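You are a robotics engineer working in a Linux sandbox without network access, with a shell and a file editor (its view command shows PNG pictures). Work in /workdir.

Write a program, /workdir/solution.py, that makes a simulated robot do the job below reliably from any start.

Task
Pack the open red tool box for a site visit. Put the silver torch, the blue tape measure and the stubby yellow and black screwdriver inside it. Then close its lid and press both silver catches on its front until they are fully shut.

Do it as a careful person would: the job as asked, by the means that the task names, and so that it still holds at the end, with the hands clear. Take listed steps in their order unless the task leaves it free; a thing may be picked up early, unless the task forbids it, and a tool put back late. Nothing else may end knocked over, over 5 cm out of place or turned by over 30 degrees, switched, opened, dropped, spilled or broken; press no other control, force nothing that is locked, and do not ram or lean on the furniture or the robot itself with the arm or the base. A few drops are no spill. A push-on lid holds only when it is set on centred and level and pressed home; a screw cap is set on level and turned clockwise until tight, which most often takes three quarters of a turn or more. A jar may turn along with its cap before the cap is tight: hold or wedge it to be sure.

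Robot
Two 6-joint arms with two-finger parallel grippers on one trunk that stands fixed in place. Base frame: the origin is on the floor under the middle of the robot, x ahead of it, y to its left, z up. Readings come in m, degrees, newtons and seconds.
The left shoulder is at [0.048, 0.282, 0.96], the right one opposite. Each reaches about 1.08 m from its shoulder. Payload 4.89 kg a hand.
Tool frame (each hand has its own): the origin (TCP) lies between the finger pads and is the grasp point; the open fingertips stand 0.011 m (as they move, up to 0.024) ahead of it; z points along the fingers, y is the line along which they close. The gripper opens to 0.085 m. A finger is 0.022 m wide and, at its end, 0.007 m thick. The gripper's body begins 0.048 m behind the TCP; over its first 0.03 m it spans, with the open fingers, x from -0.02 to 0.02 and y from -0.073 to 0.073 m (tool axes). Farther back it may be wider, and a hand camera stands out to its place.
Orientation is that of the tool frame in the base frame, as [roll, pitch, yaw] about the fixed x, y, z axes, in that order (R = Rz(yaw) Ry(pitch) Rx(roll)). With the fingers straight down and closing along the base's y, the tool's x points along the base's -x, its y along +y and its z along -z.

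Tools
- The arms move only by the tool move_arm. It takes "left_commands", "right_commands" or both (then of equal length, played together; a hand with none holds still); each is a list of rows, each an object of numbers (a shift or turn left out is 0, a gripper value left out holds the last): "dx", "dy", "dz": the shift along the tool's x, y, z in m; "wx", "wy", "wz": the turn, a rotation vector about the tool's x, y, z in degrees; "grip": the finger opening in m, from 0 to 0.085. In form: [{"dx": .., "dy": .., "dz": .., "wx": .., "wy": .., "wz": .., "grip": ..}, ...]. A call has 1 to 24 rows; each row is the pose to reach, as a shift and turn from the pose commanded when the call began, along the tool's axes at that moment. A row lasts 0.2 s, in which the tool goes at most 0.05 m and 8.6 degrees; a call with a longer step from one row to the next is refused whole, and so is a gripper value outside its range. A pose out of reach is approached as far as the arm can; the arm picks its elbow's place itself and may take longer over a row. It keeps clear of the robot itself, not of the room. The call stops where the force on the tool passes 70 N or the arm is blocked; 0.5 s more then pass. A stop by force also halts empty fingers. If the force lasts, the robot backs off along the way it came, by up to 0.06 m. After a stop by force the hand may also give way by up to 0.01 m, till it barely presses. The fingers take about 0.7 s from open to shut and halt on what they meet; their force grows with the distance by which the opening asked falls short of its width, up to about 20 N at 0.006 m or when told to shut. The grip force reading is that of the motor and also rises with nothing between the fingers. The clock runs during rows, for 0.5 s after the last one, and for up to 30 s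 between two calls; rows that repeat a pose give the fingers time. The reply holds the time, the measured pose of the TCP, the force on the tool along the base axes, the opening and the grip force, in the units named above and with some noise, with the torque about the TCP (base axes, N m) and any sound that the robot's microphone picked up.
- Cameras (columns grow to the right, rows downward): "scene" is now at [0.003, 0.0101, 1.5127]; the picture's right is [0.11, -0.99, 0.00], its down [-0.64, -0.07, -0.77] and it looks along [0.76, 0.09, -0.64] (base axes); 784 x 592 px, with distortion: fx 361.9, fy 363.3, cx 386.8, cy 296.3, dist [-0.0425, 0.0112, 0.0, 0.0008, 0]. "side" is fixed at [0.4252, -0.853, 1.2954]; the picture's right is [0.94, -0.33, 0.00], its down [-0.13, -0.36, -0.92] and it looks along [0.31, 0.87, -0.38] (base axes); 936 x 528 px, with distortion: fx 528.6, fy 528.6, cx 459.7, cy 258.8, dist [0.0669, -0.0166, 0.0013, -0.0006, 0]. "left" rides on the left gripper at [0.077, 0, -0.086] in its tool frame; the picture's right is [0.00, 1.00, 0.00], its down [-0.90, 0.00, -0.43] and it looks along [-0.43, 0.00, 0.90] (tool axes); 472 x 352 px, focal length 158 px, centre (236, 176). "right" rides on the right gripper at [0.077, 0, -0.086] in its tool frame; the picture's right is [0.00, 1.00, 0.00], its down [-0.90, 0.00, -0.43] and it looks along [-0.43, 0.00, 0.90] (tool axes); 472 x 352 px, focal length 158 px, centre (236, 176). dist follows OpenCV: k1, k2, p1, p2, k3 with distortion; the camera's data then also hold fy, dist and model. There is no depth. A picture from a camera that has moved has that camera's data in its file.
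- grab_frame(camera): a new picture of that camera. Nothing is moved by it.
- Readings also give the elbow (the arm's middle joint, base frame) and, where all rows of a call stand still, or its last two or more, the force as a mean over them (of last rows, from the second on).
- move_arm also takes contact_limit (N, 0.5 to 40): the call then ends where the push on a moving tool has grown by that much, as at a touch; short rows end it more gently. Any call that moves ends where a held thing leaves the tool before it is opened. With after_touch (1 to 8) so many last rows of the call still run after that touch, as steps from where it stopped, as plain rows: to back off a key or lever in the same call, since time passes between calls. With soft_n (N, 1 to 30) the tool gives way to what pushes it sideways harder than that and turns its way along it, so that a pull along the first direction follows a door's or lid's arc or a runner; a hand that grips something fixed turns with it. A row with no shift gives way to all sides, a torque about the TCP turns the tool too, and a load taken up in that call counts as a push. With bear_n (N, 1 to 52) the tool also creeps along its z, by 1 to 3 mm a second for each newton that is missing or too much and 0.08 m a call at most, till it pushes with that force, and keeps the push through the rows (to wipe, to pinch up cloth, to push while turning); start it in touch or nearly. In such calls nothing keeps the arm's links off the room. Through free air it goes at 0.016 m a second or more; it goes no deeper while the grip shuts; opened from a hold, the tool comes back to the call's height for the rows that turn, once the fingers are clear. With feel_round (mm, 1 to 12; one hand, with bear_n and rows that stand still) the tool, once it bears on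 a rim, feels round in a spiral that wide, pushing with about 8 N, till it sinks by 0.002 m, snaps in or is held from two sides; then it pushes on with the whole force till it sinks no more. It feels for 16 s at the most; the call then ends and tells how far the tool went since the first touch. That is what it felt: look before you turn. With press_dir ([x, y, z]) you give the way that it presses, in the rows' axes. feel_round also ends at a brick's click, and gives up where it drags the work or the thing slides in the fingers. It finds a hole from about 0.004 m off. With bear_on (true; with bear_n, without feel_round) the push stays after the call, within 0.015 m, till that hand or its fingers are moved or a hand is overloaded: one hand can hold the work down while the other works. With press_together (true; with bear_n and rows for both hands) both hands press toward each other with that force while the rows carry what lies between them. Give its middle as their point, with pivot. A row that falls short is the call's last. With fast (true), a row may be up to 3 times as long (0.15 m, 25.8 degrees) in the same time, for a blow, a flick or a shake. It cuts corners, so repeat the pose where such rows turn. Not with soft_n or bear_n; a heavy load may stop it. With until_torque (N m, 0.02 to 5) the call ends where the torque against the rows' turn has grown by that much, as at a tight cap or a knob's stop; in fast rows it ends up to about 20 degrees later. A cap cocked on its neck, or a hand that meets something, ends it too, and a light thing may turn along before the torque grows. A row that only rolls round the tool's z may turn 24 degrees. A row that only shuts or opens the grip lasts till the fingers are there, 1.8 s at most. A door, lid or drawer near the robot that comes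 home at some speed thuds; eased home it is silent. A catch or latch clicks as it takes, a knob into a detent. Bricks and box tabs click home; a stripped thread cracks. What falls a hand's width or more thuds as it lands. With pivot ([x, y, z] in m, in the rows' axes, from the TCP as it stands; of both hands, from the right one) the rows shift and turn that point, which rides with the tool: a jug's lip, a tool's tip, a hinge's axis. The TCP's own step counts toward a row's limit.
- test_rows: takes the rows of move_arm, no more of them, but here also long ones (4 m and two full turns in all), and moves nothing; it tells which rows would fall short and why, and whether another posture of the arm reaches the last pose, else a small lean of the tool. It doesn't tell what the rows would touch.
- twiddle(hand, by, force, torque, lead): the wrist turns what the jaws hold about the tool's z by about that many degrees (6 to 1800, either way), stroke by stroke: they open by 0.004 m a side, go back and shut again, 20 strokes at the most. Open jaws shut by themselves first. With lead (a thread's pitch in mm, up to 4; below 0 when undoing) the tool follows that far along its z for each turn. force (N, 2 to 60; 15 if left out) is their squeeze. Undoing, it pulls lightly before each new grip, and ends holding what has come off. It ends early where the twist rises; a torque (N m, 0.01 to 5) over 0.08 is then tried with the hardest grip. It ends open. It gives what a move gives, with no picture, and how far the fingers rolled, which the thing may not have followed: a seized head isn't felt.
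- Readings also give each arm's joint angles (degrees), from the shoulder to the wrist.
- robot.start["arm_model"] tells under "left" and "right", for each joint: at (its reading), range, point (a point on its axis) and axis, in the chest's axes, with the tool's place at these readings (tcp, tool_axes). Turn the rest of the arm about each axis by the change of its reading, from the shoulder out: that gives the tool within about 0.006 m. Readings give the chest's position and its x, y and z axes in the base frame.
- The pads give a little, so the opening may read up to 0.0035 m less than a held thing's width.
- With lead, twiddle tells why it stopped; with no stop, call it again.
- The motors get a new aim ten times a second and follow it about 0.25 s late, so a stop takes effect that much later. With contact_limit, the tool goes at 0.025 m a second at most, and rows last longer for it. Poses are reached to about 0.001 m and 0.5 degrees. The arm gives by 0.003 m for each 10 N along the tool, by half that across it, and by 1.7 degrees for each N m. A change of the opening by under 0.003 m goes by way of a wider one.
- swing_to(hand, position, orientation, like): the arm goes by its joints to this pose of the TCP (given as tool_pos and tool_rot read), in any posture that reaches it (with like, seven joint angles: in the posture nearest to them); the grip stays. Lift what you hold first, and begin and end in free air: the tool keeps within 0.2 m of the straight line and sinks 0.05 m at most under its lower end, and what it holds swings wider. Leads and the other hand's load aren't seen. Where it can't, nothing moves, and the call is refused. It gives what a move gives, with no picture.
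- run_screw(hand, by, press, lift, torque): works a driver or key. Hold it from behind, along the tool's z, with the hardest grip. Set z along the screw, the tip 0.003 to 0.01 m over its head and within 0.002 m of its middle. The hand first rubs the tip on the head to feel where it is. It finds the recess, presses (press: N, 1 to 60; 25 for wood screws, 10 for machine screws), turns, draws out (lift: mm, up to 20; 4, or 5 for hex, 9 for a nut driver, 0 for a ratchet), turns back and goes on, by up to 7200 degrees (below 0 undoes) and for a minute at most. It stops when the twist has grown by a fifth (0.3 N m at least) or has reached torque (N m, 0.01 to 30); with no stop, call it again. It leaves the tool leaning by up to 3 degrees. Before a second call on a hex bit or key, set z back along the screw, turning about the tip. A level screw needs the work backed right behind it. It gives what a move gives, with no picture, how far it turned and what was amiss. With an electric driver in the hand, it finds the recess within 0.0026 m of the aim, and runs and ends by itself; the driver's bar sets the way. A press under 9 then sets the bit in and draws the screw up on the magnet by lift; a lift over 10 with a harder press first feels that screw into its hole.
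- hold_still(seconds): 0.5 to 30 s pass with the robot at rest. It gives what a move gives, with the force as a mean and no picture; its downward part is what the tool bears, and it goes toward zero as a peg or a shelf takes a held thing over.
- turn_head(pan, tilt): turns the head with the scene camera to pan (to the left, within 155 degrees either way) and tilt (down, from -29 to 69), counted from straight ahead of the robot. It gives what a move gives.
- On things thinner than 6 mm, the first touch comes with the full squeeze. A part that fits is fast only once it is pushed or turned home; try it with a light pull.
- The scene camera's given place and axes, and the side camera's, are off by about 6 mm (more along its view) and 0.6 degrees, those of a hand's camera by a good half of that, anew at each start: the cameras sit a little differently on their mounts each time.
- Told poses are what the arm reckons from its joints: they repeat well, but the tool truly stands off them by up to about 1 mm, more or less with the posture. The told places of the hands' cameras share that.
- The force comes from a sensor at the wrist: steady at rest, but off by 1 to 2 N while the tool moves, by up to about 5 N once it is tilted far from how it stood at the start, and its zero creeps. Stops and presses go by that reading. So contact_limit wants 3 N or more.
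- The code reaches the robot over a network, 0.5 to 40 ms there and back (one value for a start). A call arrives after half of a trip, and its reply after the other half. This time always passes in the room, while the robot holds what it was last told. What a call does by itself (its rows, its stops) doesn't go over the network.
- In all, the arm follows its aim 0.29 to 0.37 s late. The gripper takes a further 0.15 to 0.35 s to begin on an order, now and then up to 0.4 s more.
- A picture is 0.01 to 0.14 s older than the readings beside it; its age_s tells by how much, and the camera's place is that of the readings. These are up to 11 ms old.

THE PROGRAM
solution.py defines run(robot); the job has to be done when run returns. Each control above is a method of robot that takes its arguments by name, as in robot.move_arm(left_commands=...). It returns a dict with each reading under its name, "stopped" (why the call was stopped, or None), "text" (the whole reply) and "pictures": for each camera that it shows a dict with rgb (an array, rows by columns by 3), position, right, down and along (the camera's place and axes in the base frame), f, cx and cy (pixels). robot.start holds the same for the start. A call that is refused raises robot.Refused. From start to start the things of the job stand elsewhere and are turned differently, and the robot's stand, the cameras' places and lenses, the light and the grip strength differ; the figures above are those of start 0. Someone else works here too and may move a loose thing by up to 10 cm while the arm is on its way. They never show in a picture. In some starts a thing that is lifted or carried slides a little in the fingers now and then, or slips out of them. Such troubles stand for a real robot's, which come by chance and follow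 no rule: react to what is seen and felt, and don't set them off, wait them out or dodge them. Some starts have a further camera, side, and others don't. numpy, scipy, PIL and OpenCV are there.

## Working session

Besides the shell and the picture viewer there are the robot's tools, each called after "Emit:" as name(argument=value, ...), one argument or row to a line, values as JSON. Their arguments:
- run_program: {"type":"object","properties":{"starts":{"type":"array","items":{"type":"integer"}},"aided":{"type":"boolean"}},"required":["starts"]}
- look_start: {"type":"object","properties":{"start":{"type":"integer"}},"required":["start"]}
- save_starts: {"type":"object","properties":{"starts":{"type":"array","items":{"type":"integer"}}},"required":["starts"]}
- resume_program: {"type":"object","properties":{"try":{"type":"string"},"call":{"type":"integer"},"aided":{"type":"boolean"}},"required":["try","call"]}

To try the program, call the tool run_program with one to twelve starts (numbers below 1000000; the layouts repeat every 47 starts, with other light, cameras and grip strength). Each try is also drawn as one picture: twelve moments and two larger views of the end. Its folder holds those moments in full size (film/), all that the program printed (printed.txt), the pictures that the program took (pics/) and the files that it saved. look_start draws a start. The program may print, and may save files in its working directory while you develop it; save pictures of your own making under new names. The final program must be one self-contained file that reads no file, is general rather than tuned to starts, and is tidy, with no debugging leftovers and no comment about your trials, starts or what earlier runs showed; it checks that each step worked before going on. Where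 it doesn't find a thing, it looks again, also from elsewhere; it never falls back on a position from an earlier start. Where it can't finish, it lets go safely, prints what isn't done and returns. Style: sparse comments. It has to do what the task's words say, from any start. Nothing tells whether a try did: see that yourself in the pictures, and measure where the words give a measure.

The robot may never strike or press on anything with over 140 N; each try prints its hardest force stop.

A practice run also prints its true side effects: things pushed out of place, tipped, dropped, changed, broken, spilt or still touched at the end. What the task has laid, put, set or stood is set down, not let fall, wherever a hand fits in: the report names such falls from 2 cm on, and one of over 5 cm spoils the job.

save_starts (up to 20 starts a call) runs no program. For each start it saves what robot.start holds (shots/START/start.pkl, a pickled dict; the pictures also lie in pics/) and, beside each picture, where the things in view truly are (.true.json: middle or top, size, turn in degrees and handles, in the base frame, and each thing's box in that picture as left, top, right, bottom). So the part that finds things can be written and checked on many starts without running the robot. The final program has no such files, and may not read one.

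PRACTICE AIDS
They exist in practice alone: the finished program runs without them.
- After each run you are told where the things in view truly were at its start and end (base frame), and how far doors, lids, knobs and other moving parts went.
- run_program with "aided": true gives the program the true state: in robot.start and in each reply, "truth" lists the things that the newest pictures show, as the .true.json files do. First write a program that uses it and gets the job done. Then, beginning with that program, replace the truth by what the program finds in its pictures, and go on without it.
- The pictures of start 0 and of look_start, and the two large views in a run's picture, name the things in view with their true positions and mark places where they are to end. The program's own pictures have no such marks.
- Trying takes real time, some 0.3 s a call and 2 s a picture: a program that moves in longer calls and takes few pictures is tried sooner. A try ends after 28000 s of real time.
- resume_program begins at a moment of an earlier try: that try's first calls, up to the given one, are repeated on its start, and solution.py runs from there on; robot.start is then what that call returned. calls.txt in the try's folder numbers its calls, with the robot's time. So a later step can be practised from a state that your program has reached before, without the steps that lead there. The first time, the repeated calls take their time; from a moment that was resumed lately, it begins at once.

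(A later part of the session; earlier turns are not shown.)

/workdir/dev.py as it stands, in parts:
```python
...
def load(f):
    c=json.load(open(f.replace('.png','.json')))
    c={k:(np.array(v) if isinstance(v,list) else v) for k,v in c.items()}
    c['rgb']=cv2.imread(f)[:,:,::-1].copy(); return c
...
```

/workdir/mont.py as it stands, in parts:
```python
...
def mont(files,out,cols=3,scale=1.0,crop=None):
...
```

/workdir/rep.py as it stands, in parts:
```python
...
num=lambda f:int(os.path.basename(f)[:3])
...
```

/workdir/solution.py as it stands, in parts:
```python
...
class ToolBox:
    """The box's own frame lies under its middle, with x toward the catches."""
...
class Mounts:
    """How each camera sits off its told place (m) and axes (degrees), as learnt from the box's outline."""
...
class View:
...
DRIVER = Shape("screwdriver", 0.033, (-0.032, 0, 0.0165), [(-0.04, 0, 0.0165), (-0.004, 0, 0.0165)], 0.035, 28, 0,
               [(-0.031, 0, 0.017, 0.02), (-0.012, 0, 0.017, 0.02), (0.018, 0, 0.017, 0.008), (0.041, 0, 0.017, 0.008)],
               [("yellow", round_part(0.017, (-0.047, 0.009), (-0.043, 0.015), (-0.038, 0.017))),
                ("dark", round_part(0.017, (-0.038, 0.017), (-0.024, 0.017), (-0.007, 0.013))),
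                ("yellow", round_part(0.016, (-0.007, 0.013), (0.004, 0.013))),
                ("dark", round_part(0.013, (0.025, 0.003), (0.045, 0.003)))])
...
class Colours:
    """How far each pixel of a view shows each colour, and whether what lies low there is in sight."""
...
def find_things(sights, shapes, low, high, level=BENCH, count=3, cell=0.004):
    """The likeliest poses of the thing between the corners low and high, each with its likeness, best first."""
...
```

Emit:
run_program(
  starts=[266408,655524,770068,611947,346046,763440,506629,843268,214883,828699,512921,170279],
)

```text
start 266408: the program ran to its end; ended at 469 s after 220 calls; force stops 0; side effects: none; picture: runs/041_start266408/film.png
truly, at the start (base frame, m): torch middle [0.704, -0.279, 0.732], turned 58.0 degrees; tool box middle [0.814, 0.028, 0.777], turned 171.0 degrees; tape measure middle [0.797, -0.423, 0.743], turned 65.0 degrees; stubby screwdriver middle [0.83, 0.36, 0.726], turned 79.0 degrees; tool box lid middle [0.789, -0.121, 0.942], turned to 105.0 degrees (shut 0.0, open 105.0); left tool box catch middle [0.955, 0.142, 0.812], turned to 70.0 degrees (shut 0.0, open 70.0); right tool box catch middle [0.718, 0.182, 0.812], turned to 70.0 degrees (shut 0.0, open 70.0)
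truly, at the end (base frame, m): torch middle [0.82, 0.015, 0.736], turned 29.0 degrees; tool box middle [0.814, 0.027, 0.777], turned 171.0 degrees; tape measure middle [0.939, -0.02, 0.747], turned -45.0 degrees; stubby screwdriver middle [0.686, 0.016, 0.73], turned -152.0 degrees; tool box lid middle [0.813, 0.021, 0.859], turned to -0.0 degrees (shut 0.0, open 105.0); left tool box catch middle [0.95, 0.117, 0.843], turned to 0.0 degrees (shut 0.0, open 70.0); right tool box catch middle [0.713, 0.156, 0.843], turned to 0.0 degrees (shut 0.0, open 70.0)
truly, parts that move: tool box lid turns from 0 (shut) to 105 (open) degrees: 105 at the start, -0 to 105 on the way, -0 at the end; left tool box catch turns from 0 (shut) to 70 (open) degrees: 70 at the start, -0 to 70 on the way, 0 at the end; right tool box catch turns from 0 (shut) to 70 (open) degrees: 70 at the start, 0 to 70 on the way, 0 at the end; emergency stop button slides from 0 (shut) to 8 (open) mm: 0 at the start, 0 to 0 on the way, 0 at the end; spindle collet turns from 0 (shut) to 360 (open) degrees: 0 at the start, 0 to 0 on the way, 0 at the end; speed dial turns from 0 (shut) to 260 (open) degrees: 0 at the start, 0 to 0 on the way, 0 at the end; sliding vice jaw slides from -78 (shut) to 32 (open) mm: 0 at the start, 0 to 0 on the way, 0 at the end; vice handle turns from 0 (shut) to -360 (open) degrees: -0.7 at the start, -0.7 to -0.7 on the way, -0.7 at the end
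found no safe way to move the torch
found no safe way to move the torch
Done.

start 655524: the program ran to its end; ended at 294 s after 143 calls; force stops 0; side effects: none; picture: runs/041_start655524/film.png
truly, at the start (base frame, m): torch middle [0.664, -0.339, 0.732], turned 174.0 degrees; tool box middle [0.712, 0.232, 0.777], turned 85.0 degrees; tape measure middle [0.722, -0.424, 0.743], turned 122.0 degrees; stubby screwdriver middle [0.794, 0.654, 0.726], turned 115.0 degrees; tool box lid middle [0.562, 0.245, 0.942], turned to 105.0 degrees (shut 0.0, open 105.0); left tool box catch middle [0.837, 0.101, 0.812], turned to 70.0 degrees (shut 0.0, open 70.0); right tool box catch middle [0.858, 0.34, 0.812], turned to 70.0 degrees (shut 0.0, open 70.0)
truly, at the end (base frame, m): torch middle [0.696, 0.245, 0.736], turned -71.0 degrees; tool box middle [0.712, 0.232, 0.777], turned 85.0 degrees; tape measure middle [0.684, 0.1, 0.747], turned -49.0 degrees; stubby screwdriver middle [0.66, 0.344, 0.73], turned -148.0 degrees; tool box lid middle [0.706, 0.233, 0.859], turned to -0.0 degrees (shut 0.0, open 105.0); left tool box catch middle [0.812, 0.103, 0.843], turned to 0.0 degrees (shut 0.0, open 70.0); right tool box catch middle [0.833, 0.342, 0.843], turned to 0.0 degrees (shut 0.0, open 70.0)
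truly, parts that move: tool box lid turns from 0 (shut) to 105 (open) degrees: 105 at the start, -0 to 105 on the way, -0 at the end; left tool box catch turns from 0 (shut) to 70 (open) degrees: 70 at the start, -0 to 70 on the way, 0 at the end; right tool box catch turns from 0 (shut) to 70 (open) degrees: 70 at the start, -0 to 70 on the way, 0 at the end; vice handle turns from 0 (shut) to -360 (open) degrees: -0.7 at the start, -0.7 to -0.7 on the way, -0.7 at the end; sliding vice jaw slides from -78 (shut) to 32 (open) mm: 0 at the start, 0 to 0 on the way, 0 at the end; emergency stop button slides from 0 (shut) to 8 (open) mm: 0 at the start, 0 to 0 on the way, 0 at the end; speed dial turns from 0 (shut) to 260 (open) degrees: 0 at the start, 0 to 0 on the way, 0 at the end; run switch turns from 0 (shut) to 70 (open) degrees: 0 at the start, 0 to 0 on the way, 0 at the end
Done.

start 770068: the program ran to its end; ended at 330 s after 157 calls; force stops 0; side effects: none; picture: runs/041_start770068/film.png
truly, at the start (base frame, m): torch middle [0.773, -0.356, 0.732], turned 51.0 degrees; tool box middle [0.803, 0.05, 0.777], turned -90.0 degrees; tape measure middle [0.648, -0.22, 0.743], turned 64.0 degrees; stubby screwdriver middle [0.79, 0.597, 0.726], turned 91.0 degrees; tool box lid middle [0.954, 0.05, 0.942], turned to 105.0 degrees (shut 0.0, open 105.0); left tool box catch middle [0.667, 0.17, 0.812], turned to 70.0 degrees (shut 0.0, open 70.0); right tool box catch middle [0.667, -0.07, 0.812], turned to 70.0 degrees (shut 0.0, open 70.0)
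truly, at the end (base frame, m): torch middle [0.828, 0.06, 0.736], turned -121.0 degrees; tool box middle [0.803, 0.05, 0.777], turned -90.0 degrees; tape measure middle [0.846, -0.08, 0.747], turned -50.0 degrees; stubby screwdriver middle [0.787, 0.174, 0.728], turned 121.0 degrees; tool box lid middle [0.809, 0.05, 0.859], turned to -0.0 degrees (shut 0.0, open 105.0); left tool box catch middle [0.692, 0.17, 0.843], turned to 0.0 degrees (shut 0.0, open 70.0); right tool box catch middle [0.692, -0.07, 0.843], turned to 0.0 degrees (shut 0.0, open 70.0)
truly, parts that move: tool box lid turns from 0 (shut) to 105 (open) degrees: 105 at the start, -0 to 105 on the way, -0 at the end; left tool box catch turns from 0 (shut) to 70 (open) degrees: 70 at the start, -0 to 70 on the way, 0 at the end; right tool box catch turns from 0 (shut) to 70 (open) degrees: 70 at the start, -0 to 70 on the way, 0 at the end; vice handle turns from 0 (shut) to -360 (open) degrees: -0.7 at the start, -0.7 to -0.7 on the way, -0.7 at the end; sliding vice jaw slides from -78 (shut) to 32 (open) mm: 0 at the start, 0 to 0 on the way, 0 at the end; emergency stop button slides from 0 (shut) to 8 (open) mm: 0 at the start, 0 to 0 on the way, 0 at the end; speed dial turns from 0 (shut) to 260 (open) degrees: 0 at the start, 0 to 0 on the way, 0 at the end; run switch turns from 0 (shut) to 70 (open) degrees: 0 at the start, 0 to 0 on the way, 0 at the end
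the screwdriver slipped out of the fingers
Done.

start 611947: the program ran to its end; ended at 283 s after 136 calls; force stops 0; side effects: none; picture: runs/041_start611947/film.png
truly, at the start (base frame, m): torch middle [0.713, -0.242, 0.732], turned -23.0 degrees; tool box middle [0.765, 0.125, 0.777], turned 86.0 degrees; tape measure middle [0.815, -0.452, 0.743], turned -18.0 degrees; stubby screwdriver middle [0.651, 0.605, 0.726], turned 17.0 degrees; tool box lid middle [0.615, 0.137, 0.942], turned to 105.0 degrees (shut 0.0, open 105.0); left tool box catch middle [0.891, -0.005, 0.812], turned to 70.0 degrees (shut 0.0, open 70.0); right tool box catch middle [0.91, 0.234, 0.812], turned to 70.0 degrees (shut 0.0, open 70.0)
truly, at the end (base frame, m): torch middle [0.751, 0.111, 0.736], turned -55.0 degrees; tool box middle [0.765, 0.125, 0.777], turned 86.0 degrees; tape measure middle [0.714, -0.003, 0.747], turned 34.0 degrees; stubby screwdriver middle [0.731, 0.247, 0.73], turned 111.0 degrees; tool box lid middle [0.759, 0.126, 0.859], turned to -0.0 degrees (shut 0.0, open 105.0); left tool box catch middle [0.866, -0.003, 0.843], turned to 0.0 degrees (shut 0.0, open 70.0); right tool box catch middle [0.884, 0.237, 0.843], turned to 0.0 degrees (shut 0.0, open 70.0)
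truly, parts that move: tool box lid turns from 0 (shut) to 105 (open) degrees: 105 at the start, -0 to 105 on the way, -0 at the end; left tool box catch turns from 0 (shut) to 70 (open) degrees: 70 at the start, -0 to 70 on the way, 0 at the end; right tool box catch turns from 0 (shut) to 70 (open) degrees: 70 at the start, 0 to 70 on the way, 0 at the end; vice handle turns from 0 (shut) to -360 (open) degrees: -0.7 at the start, -0.7 to -0.7 on the way, -0.7 at the end; sliding vice jaw slides from -78 (shut) to 32 (open) mm: 0 at the start, 0 to 0 on the way, 0 at the end; emergency stop button slides from 0 (shut) to 8 (open) mm: 0 at the start, 0 to 0 on the way, 0 at the end; speed dial turns from 0 (shut) to 260 (open) degrees: 0 at the start, 0 to 0 on the way, 0 at the end; run switch turns from 0 (shut) to 70 (open) degrees: 0 at the start, 0 to 0 on the way, 0 at the end
Done.

start 346046: the program ran to its end; ended at 316 s after 150 calls; force stops 0; side effects: none; picture: runs/041_start346046/film.png
truly, at the start (base frame, m): torch middle [0.817, -0.321, 0.732], turned -163.0 degrees; tool box middle [0.746, -0.037, 0.777], turned -83.0 degrees; tape measure middle [0.809, -0.434, 0.743], turned 38.0 degrees; stubby screwdriver middle [0.869, 0.449, 0.726], turned 31.0 degrees; tool box lid middle [0.896, -0.018, 0.942], turned to 105.0 degrees (shut 0.0, open 105.0); left tool box catch middle [0.596, 0.065, 0.812], turned to 70.0 degrees (shut 0.0, open 70.0); right tool box catch middle [0.626, -0.173, 0.812], turned to 70.0 degrees (shut 0.0, open 70.0)
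truly, at the end (base frame, m): torch middle [0.758, -0.039, 0.736], turned 128.0 degrees; tool box middle [0.746, -0.037, 0.777], turned -83.0 degrees; tape measure middle [0.756, -0.167, 0.747], turned -128.0 degrees; stubby screwdriver middle [0.776, 0.092, 0.73], turned 56.0 degrees; tool box lid middle [0.752, -0.036, 0.859], turned to -0.0 degrees (shut 0.0, open 105.0); left tool box catch middle [0.621, 0.068, 0.843], turned to 0.0 degrees (shut 0.0, open 70.0); right tool box catch middle [0.651, -0.17, 0.843], turned to 0.0 degrees (shut 0.0, open 70.0)
truly, parts that move: tool box lid turns from 0 (shut) to 105 (open) degrees: 105 at the start, -0 to 105 on the way, -0 at the end; left tool box catch turns from 0 (shut) to 70 (open) degrees: 70 at the start, 0 to 70 on the way, 0 at the end; right tool box catch turns from 0 (shut) to 70 (open) degrees: 70 at the start, -0 to 70 on the way, 0 at the end; vice handle turns from 0 (shut) to -360 (open) degrees: -0.7 at the start, -0.7 to -0.7 on the way, -0.7 at the end; sliding vice jaw slides from -78 (shut) to 32 (open) mm: 0 at the start, 0 to 0 on the way, 0 at the end; emergency stop button slides from 0 (shut) to 8 (open) mm: 0 at the start, 0 to 0 on the way, 0 at the end; speed dial turns from 0 (shut) to 260 (open) degrees: 0 at the start, 0 to 0 on the way, 0 at the end; run switch turns from 0 (shut) to 70 (open) degrees: 0 at the start, 0 to 0 on the way, 0 at the end
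the fingers met something above the screwdriver
Done.

start 763440: the program ran to its end; ended at 289 s after 131 calls; force stops 0; side effects: none; picture: runs/041_start763440/film.png
truly, at the start (base frame, m): torch middle [0.771, -0.492, 0.732], turned 72.0 degrees; tool box middle [0.753, 0.0, 0.777], turned -90.0 degrees; tape measure middle [0.64, -0.438, 0.743], turned 87.0 degrees; stubby screwdriver middle [0.757, 0.399, 0.726], turned 56.0 degrees; tool box lid middle [0.904, 0.0, 0.942], turned to 105.0 degrees (shut 0.0, open 105.0); left tool box catch middle [0.617, 0.12, 0.812], turned to 70.0 degrees (shut 0.0, open 70.0); right tool box catch middle [0.617, -0.12, 0.812], turned to 70.0 degrees (shut 0.0, open 70.0)
truly, at the end (base frame, m): torch middle [0.768, 0.001, 0.736], turned 121.0 degrees; tool box middle [0.754, 0.0, 0.777], turned -90.0 degrees; tape measure middle [0.729, -0.13, 0.747], turned 50.0 degrees; stubby screwdriver middle [0.785, 0.131, 0.73], turned 60.0 degrees; tool box lid middle [0.76, 0.0, 0.859], turned to -0.0 degrees (shut 0.0, open 105.0); left tool box catch middle [0.643, 0.119, 0.843], turned to 0.0 degrees (shut 0.0, open 70.0); right tool box catch middle [0.644, -0.121, 0.843], turned to 0.0 degrees (shut 0.0, open 70.0); emergency stop button middle [0.721, 0.668, 0.837], slid to 0.0 (shut 0.0, open 0.008)
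truly, parts that move: tool box lid turns from 0 (shut) to 105 (open) degrees: 105 at the start, -0 to 105 on the way, -0 at the end; left tool box catch turns from 0 (shut) to 70 (open) degrees: 70 at the start, -0 to 70 on the way, 0 at the end; right tool box catch turns from 0 (shut) to 70 (open) degrees: 70 at the start, -0 to 70 on the way, 0 at the end; emergency stop button slides from 0 (shut) to 8 (open) mm: 0 at the start, 0 to 0 on the way, 0 at the end; vice handle turns from 0 (shut) to -360 (open) degrees: -0.7 at the start, -0.7 to -0.7 on the way, -0.7 at the end; sliding vice jaw slides from -78 (shut) to 32 (open) mm: 0 at the start, 0 to 0 on the way, 0 at the end; spindle collet turns from 0 (shut) to 360 (open) degrees: 0 at the start, 0 to 0 on the way, 0 at the end; speed dial turns from 0 (shut) to 260 (open) degrees: 0 at the start, 0 to 0 on the way, 0 at the end
Done.

start 506629: the program ran to its end; ended at 283 s after 131 calls; force stops 0; side effects: none; picture: runs/041_start506629/film.png
truly, at the start (base frame, m): torch middle [0.877, -0.365, 0.732], turned -80.0 degrees; tool box middle [0.814, 0.108, 0.777], turned -86.0 degrees; tape measure middle [0.841, -0.208, 0.743], turned 157.0 degrees; stubby screwdriver middle [0.882, 0.558, 0.726], turned 61.0 degrees; tool box lid middle [0.965, 0.117, 0.942], turned to 105.0 degrees (shut 0.0, open 105.0); left tool box catch middle [0.671, 0.219, 0.812], turned to 70.0 degrees (shut 0.0, open 70.0); right tool box catch middle [0.686, -0.021, 0.812], turned to 70.0 degrees (shut 0.0, open 70.0)
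truly, at the end (base frame, m): torch middle [0.837, 0.11, 0.736], turned -110.0 degrees; tool box middle [0.814, 0.108, 0.777], turned -86.0 degrees; tape measure middle [0.874, -0.022, 0.747], turned 133.0 degrees; stubby screwdriver middle [0.789, 0.234, 0.73], turned 148.0 degrees; tool box lid middle [0.82, 0.108, 0.859], turned to -0.0 degrees (shut 0.0, open 105.0); left tool box catch middle [0.695, 0.22, 0.843], turned to 0.0 degrees (shut 0.0, open 70.0); right tool box catch middle [0.711, -0.019, 0.843], turned to 0.0 degrees (shut 0.0, open 70.0)
truly, parts that move: tool box lid turns from 0 (shut) to 105 (open) degrees: 105 at the start, -0 to 105 on the way, -0 at the end; left tool box catch turns from 0 (shut) to 70 (open) degrees: 70 at the start, -0 to 70 on the way, 0 at the end; right tool box catch turns from 0 (shut) to 70 (open) degrees: 70 at the start, -0 to 70 on the way, 0 at the end; vice handle turns from 0 (shut) to -360 (open) degrees: -0.7 at the start, -0.7 to -0.7 on the way, -0.7 at the end; sliding vice jaw slides from -78 (shut) to 32 (open) mm: 0 at the start, 0 to 0 on the way, 0 at the end; emergency stop button slides from 0 (shut) to 8 (open) mm: 0 at the start, 0 to 0 on the way, 0 at the end; speed dial turns from 0 (shut) to 260 (open) degrees: 0 at the start, 0 to 0 on the way, 0 at the end; run switch turns from 0 (shut) to 70 (open) degrees: 0 at the start, 0 to 0 on the way, 0 at the end
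Done.

start 843268: the program ran to its end; ended at 307 s after 145 calls; force stops 0; side effects: none; picture: runs/041_start843268/film.png
truly, at the start (base frame, m): torch middle [0.656, -0.312, 0.732], turned 93.0 degrees; tool box middle [0.803, 0.05, 0.777], turned -90.0 degrees; tape measure middle [0.805, -0.284, 0.743], turned 104.0 degrees; stubby screwdriver middle [0.713, 0.368, 0.726], turned -55.0 degrees; tool box lid middle [0.954, 0.05, 0.942], turned to 105.0 degrees (shut 0.0, open 105.0); left tool box catch middle [0.667, 0.17, 0.812], turned to 70.0 degrees (shut 0.0, open 70.0); right tool box catch middle [0.667, -0.07, 0.812], turned to 70.0 degrees (shut 0.0, open 70.0)
truly, at the end (base frame, m): torch middle [0.815, 0.047, 0.736], turned -61.0 degrees; tool box middle [0.803, 0.05, 0.777], turned -90.0 degrees; tape measure middle [0.78, -0.082, 0.747], turned -136.0 degrees; stubby screwdriver middle [0.835, 0.177, 0.73], turned 44.0 degrees; tool box lid middle [0.809, 0.05, 0.859], turned to -0.0 degrees (shut 0.0, open 105.0); left tool box catch middle [0.692, 0.17, 0.843], turned to 0.0 degrees (shut 0.0, open 70.0); right tool box catch middle [0.692, -0.07, 0.843], turned to 0.0 degrees (shut 0.0, open 70.0)
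truly, parts that move: tool box lid turns from 0 (shut) to 105 (open) degrees: 105 at the start, -0 to 105 on the way, -0 at the end; left tool box catch turns from 0 (shut) to 70 (open) degrees: 70 at the start, 0 to 70 on the way, 0 at the end; right tool box catch turns from 0 (shut) to 70 (open) degrees: 70 at the start, -0 to 70 on the way, 0 at the end; vice handle turns from 0 (shut) to -360 (open) degrees: -0.7 at the start, -0.7 to -0.7 on the way, -0.7 at the end; sliding vice jaw slides from -78 (shut) to 32 (open) mm: 0 at the start, 0 to 0 on the way, 0 at the end; spindle collet turns from 0 (shut) to 360 (open) degrees: 0 at the start, 0 to 0 on the way, 0 at the end; emergency stop button slides from 0 (shut) to 8 (open) mm: 0 at the start, 0 to 0 on the way, 0 at the end; speed dial turns from 0 (shut) to 260 (open) degrees: 0 at the start, 0 to 0 on the way, 0 at the end
the torch has moved
Done.

start 214883: the program ran to its end; ended at 468 s after 222 calls; force stops 0; side effects: none; picture: runs/041_start214883/film.png
truly, at the start (base frame, m): torch middle [0.713, -0.192, 0.732], turned 161.0 degrees; tool box middle [0.77, 0.161, 0.777], turned -11.0 degrees; tape measure middle [0.694, -0.355, 0.743], turned 19.0 degrees; stubby screwdriver middle [0.696, 0.371, 0.726], turned 89.0 degrees; tool box lid middle [0.799, 0.309, 0.942], turned to 105.0 degrees (shut 0.0, open 105.0); left tool box catch middle [0.626, 0.051, 0.812], turned to 70.0 degrees (shut 0.0, open 70.0); right tool box catch middle [0.861, 0.004, 0.812], turned to 70.0 degrees (shut 0.0, open 70.0)
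truly, at the end (base frame, m): torch middle [0.773, 0.179, 0.736], turned -166.0 degrees; tool box middle [0.77, 0.161, 0.777], turned -11.0 degrees; tape measure middle [0.655, 0.233, 0.747], turned -61.0 degrees; stubby screwdriver middle [0.668, 0.163, 0.73], turned 41.0 degrees; tool box lid middle [0.771, 0.167, 0.859], turned to -0.0 degrees (shut 0.0, open 105.0); left tool box catch middle [0.631, 0.075, 0.843], turned to 0.0 degrees (shut 0.0, open 70.0); right tool box catch middle [0.866, 0.029, 0.843], turned to 0.0 degrees (shut 0.0, open 70.0)
truly, parts that move: tool box lid turns from 0 (shut) to 105 (open) degrees: 105 at the start, -0 to 105 on the way, -0 at the end; left tool box catch turns from 0 (shut) to 70 (open) degrees: 70 at the start, -0 to 70 on the way, 0 at the end; right tool box catch turns from 0 (shut) to 70 (open) degrees: 70 at the start, -0 to 70 on the way, 0 at the end; vice handle turns from 0 (shut) to -360 (open) degrees: -0.7 at the start, -0.7 to -0.7 on the way, -0.7 at the end; sliding vice jaw slides from -78 (shut) to 32 (open) mm: 0 at the start, 0 to 0 on the way, 0 at the end; spindle collet turns from 0 (shut) to 360 (open) degrees: 0 at the start, 0 to 0 on the way, 0 at the end; emergency stop button slides from 0 (shut) to 8 (open) mm: 0 at the start, 0 to 0 on the way, 0 at the end; speed dial turns from 0 (shut) to 260 (open) degrees: 0 at the start, 0 to 0 on the way, 0 at the end
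the screwdriver slipped out of the fingers
the screwdriver slipped out of the fingers
Done.

start 828699: the program ran to its end; ended at 300 s after 140 calls; force stops 0; side effects: none; picture: runs/041_start828699/film.png
truly, at the start (base frame, m): torch middle [0.78, -0.245, 0.732], turned -41.0 degrees; tool box middle [0.717, 0.104, 0.777], turned -94.0 degrees; tape measure middle [0.677, -0.445, 0.743], turned -147.0 degrees; stubby screwdriver middle [0.698, 0.522, 0.726], turned -135.0 degrees; tool box lid middle [0.867, 0.092, 0.942], turned to 105.0 degrees (shut 0.0, open 105.0); left tool box catch middle [0.59, 0.233, 0.812], turned to 70.0 degrees (shut 0.0, open 70.0); right tool box catch middle [0.572, -0.006, 0.812], turned to 70.0 degrees (shut 0.0, open 70.0)
truly, at the end (base frame, m): torch middle [0.719, 0.108, 0.736], turned 120.0 degrees; tool box middle [0.717, 0.104, 0.777], turned -94.0 degrees; tape measure middle [0.702, -0.022, 0.747], turned -129.0 degrees; stubby screwdriver middle [0.758, 0.226, 0.73], turned 49.0 degrees; tool box lid middle [0.723, 0.103, 0.859], turned to -0.0 degrees (shut 0.0, open 105.0); left tool box catch middle [0.616, 0.232, 0.843], turned to 0.0 degrees (shut 0.0, open 70.0); right tool box catch middle [0.597, -0.008, 0.843], turned to 0.0 degrees (shut 0.0, open 70.0)
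truly, parts that move: tool box lid turns from 0 (shut) to 105 (open) degrees: 105 at the start, -0 to 105 on the way, -0 at the end; left tool box catch turns from 0 (shut) to 70 (open) degrees: 70 at the start, 0 to 70 on the way, 0 at the end; right tool box catch turns from 0 (shut) to 70 (open) degrees: 70 at the start, -0 to 70 on the way, 0 at the end; vice handle turns from 0 (shut) to -360 (open) degrees: -0.7 at the start, -0.7 to -0.7 on the way, -0.7 at the end; sliding vice jaw slides from -78 (shut) to 32 (open) mm: 0 at the start, 0 to 0 on the way, 0 at the end; emergency stop button slides from 0 (shut) to 8 (open) mm: 0 at the start, 0 to 0 on the way, 0 at the end; speed dial turns from 0 (shut) to 260 (open) degrees: 0 at the start, 0 to 0 on the way, 0 at the end; run switch turns from 0 (shut) to 70 (open) degrees: 0 at the start, 0 to 0 on the way, 0 at the end
Done.

start 512921: the program ran to its end; ended at 300 s after 135 calls; force stops 0; side effects: none; picture: runs/041_start512921/film.png
truly, at the start (base frame, m): torch middle [0.796, -0.434, 0.732], turned 83.0 degrees; tool box middle [0.723, 0.023, 0.777], turned 97.0 degrees; tape measure middle [0.671, -0.508, 0.743], turned 26.0 degrees; stubby screwdriver middle [0.756, 0.601, 0.726], turned -172.0 degrees; tool box lid middle [0.573, 0.004, 0.942], turned to 105.0 degrees (shut 0.0, open 105.0); left tool box catch middle [0.873, -0.079, 0.812], turned to 70.0 degrees (shut 0.0, open 70.0); right tool box catch middle [0.843, 0.159, 0.812], turned to 70.0 degrees (shut 0.0, open 70.0)
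truly, at the end (base frame, m): torch middle [0.698, -0.002, 0.736], turned -97.0 degrees; tool box middle [0.722, 0.023, 0.777], turned 97.0 degrees; tape measure middle [0.761, -0.112, 0.747], turned -40.0 degrees; stubby screwdriver middle [0.69, 0.127, 0.73], turned -118.0 degrees; tool box lid middle [0.716, 0.022, 0.859], turned to -0.0 degrees (shut 0.0, open 105.0); left tool box catch middle [0.848, -0.082, 0.843], turned to 0.0 degrees (shut 0.0, open 70.0); right tool box catch middle [0.817, 0.156, 0.843], turned to 0.0 degrees (shut 0.0, open 70.0)
truly, parts that move: tool box lid turns from 0 (shut) to 105 (open) degrees: 105 at the start, -0 to 105 on the way, -0 at the end; left tool box catch turns from 0 (shut) to 70 (open) degrees: 70 at the start, -0 to 70 on the way, 0 at the end; right tool box catch turns from 0 (shut) to 70 (open) degrees: 70 at the start, 0 to 70 on the way, 0 at the end; vice handle turns from 0 (shut) to -360 (open) degrees: -0.7 at the start, -0.7 to -0.7 on the way, -0.7 at the end; sliding vice jaw slides from -78 (shut) to 32 (open) mm: 0 at the start, 0 to 0 on the way, 0 at the end; emergency stop button slides from 0 (shut) to 8 (open) mm: 0 at the start, 0 to 0 on the way, 0 at the end; speed dial turns from 0 (shut) to 260 (open) degrees: 0 at the start, 0 to 0 on the way, 0 at the end; run switch turns from 0 (shut) to 70 (open) degrees: 0 at the start, 0 to 0 on the way, 0 at the end
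Done.

start 170279: the program ran to its end; ended at 301 s after 139 calls; force stops 0; side effects: none; picture: runs/041_start170279/film.png
truly, at the start (base frame, m): torch middle [0.804, -0.341, 0.732], turned -88.0 degrees; tool box middle [0.722, 0.073, 0.777], turned 77.0 degrees; tape measure middle [0.635, -0.284, 0.743], turned -126.0 degrees; stubby screwdriver middle [0.74, 0.393, 0.726], turned -34.0 degrees; tool box lid middle [0.575, 0.107, 0.942], turned to 105.0 degrees (shut 0.0, open 105.0); left tool box catch middle [0.828, -0.074, 0.812], turned to 70.0 degrees (shut 0.0, open 70.0); right tool box catch middle [0.881, 0.16, 0.812], turned to 70.0 degrees (shut 0.0, open 70.0)
truly, at the end (base frame, m): torch middle [0.703, 0.077, 0.736], turned 105.0 degrees; tool box middle [0.719, 0.073, 0.777], turned 77.0 degrees; tape measure middle [0.671, -0.047, 0.747], turned 25.0 degrees; stubby screwdriver middle [0.761, 0.2, 0.73], turned 31.0 degrees; tool box lid middle [0.714, 0.075, 0.859], turned to -0.0 degrees (shut 0.0, open 105.0); left tool box catch middle [0.8, -0.069, 0.843], turned to 0.0 degrees (shut 0.0, open 70.0); right tool box catch middle [0.855, 0.164, 0.843], turned to 0.0 degrees (shut 0.0, open 70.0)
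truly, parts that move: tool box lid turns from 0 (shut) to 105 (open) degrees: 105 at the start, -0 to 105 on the way, -0 at the end; left tool box catch turns from 0 (shut) to 70 (open) degrees: 70 at the start, -0 to 70 on the way, 0 at the end; right tool box catch turns from 0 (shut) to 70 (open) degrees: 70 at the start, 0 to 70 on the way, 0 at the end; vice handle turns from 0 (shut) to -360 (open) degrees: -0.7 at the start, -0.7 to -0.7 on the way, -0.7 at the end; emergency stop button slides from 0 (shut) to 8 (open) mm: 0 at the start, 0 to 0 on the way, 0 at the end; spindle collet turns from 0 (shut) to 360 (open) degrees: 0 at the start, 0 to 0 on the way, 0 at the end; speed dial turns from 0 (shut) to 260 (open) degrees: 0 at the start, 0 to 0 on the way, 0 at the end; sliding vice jaw slides from -78 (shut) to 32 (open) mm: 0 at the start, 0 to 0 on the way, 0 at the end
Done.
```

```bash
cd /workdir && python3 - <<'E'
import numpy as np
D=[((.814,.027,171),(.82,.015),(.939,-.02),(.686,.016)),((.712,.232,85),(.696,.245),(.684,.1),(.66,.344)),
((.803,.05,-90),(.828,.06),(.846,-.08),(.787,.174)),((.765,.125,86),(.751,.111),(.714,-.003),(.731,.247)),
((.746,-.037,-83),(.758,-.039),(.756,-.167),(.776,.092)),((.754,0,-90),(.768,.001),(.729,-.13),(.785,.131)),
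((.814,.108,-86),(.837,.11),(.874,-.022),(.789,.234)),((.803,.05,-90),(.815,.047),(.78,-.082),(.835,.177)),
((.77,.161,-11),(.773,.179),(.655,.233),(.668,.163)),((.717,.104,-94),(.719,.108),(.702,-.022),(.758,.226)),
((.722,.023,97),(.698,-.002),(.761,-.112),(.69,.127)),((.719,.073,77),(.703,.077),(.671,-.047),(.761,.2))]
L=np.array([(complex(*t)-complex(*b[:2]))*np.exp(-1j*np.radians(b[2])) for b,*T in D for t in T])
print('farthest from middle',abs(L.real).max().round(3),abs(L.imag).max().round(3))
E
cat > tmet.py <<'E'
from rep import *
F=[f for f in sorted(glob.glob('runs/041_start346046/pics/*_left.png')) if num(f)>10][:7]
print([num(f) for f in F]); box=ToolBox((.746,-.037,187))
for f in F:
    r=find_things([Colours(View('left',load(f),Mounts()),box)],[DRIVER],(0.72,0.3),(1.02,0.6))
    print(num(f),[(round(float(v),2),t.spot[:2],round(t.yaw)) for v,t in r[:1]])
mont([F[0],F[3],F[4]],'v/a.jpg',3,0.8)
E
OMP_NUM_THREADS=1 python3 tmet.py; cmp solution.py runs/041_start170279/solution.py && echo "final file is the tested one"
```

```text
farthest from middle 0.139 0.062
[73, 75, 77, 82, 88, 90, 92]
73 [(0.74, array([0.87, 0.45]), 30)]
75 [(0.74, array([0.87, 0.45]), 392)]
77 [(0.73, array([0.87, 0.45]), 30)]
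82 [(0.7, array([0.87, 0.45]), 390)]
88 [(0.73, array([0.91, 0.41]), 30)]
90 [(0.72, array([0.91, 0.41]), 33)]
92 [(0.73, array([0.91, 0.4 ]), 30)]
final file is the tested one
```

View /workdir/v/a.jpg

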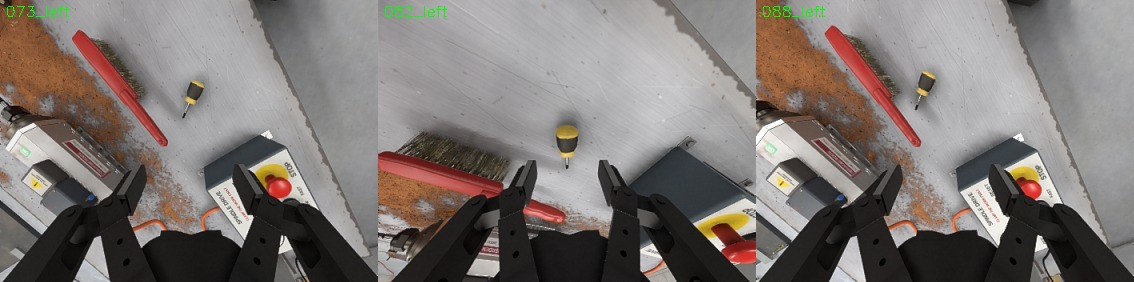

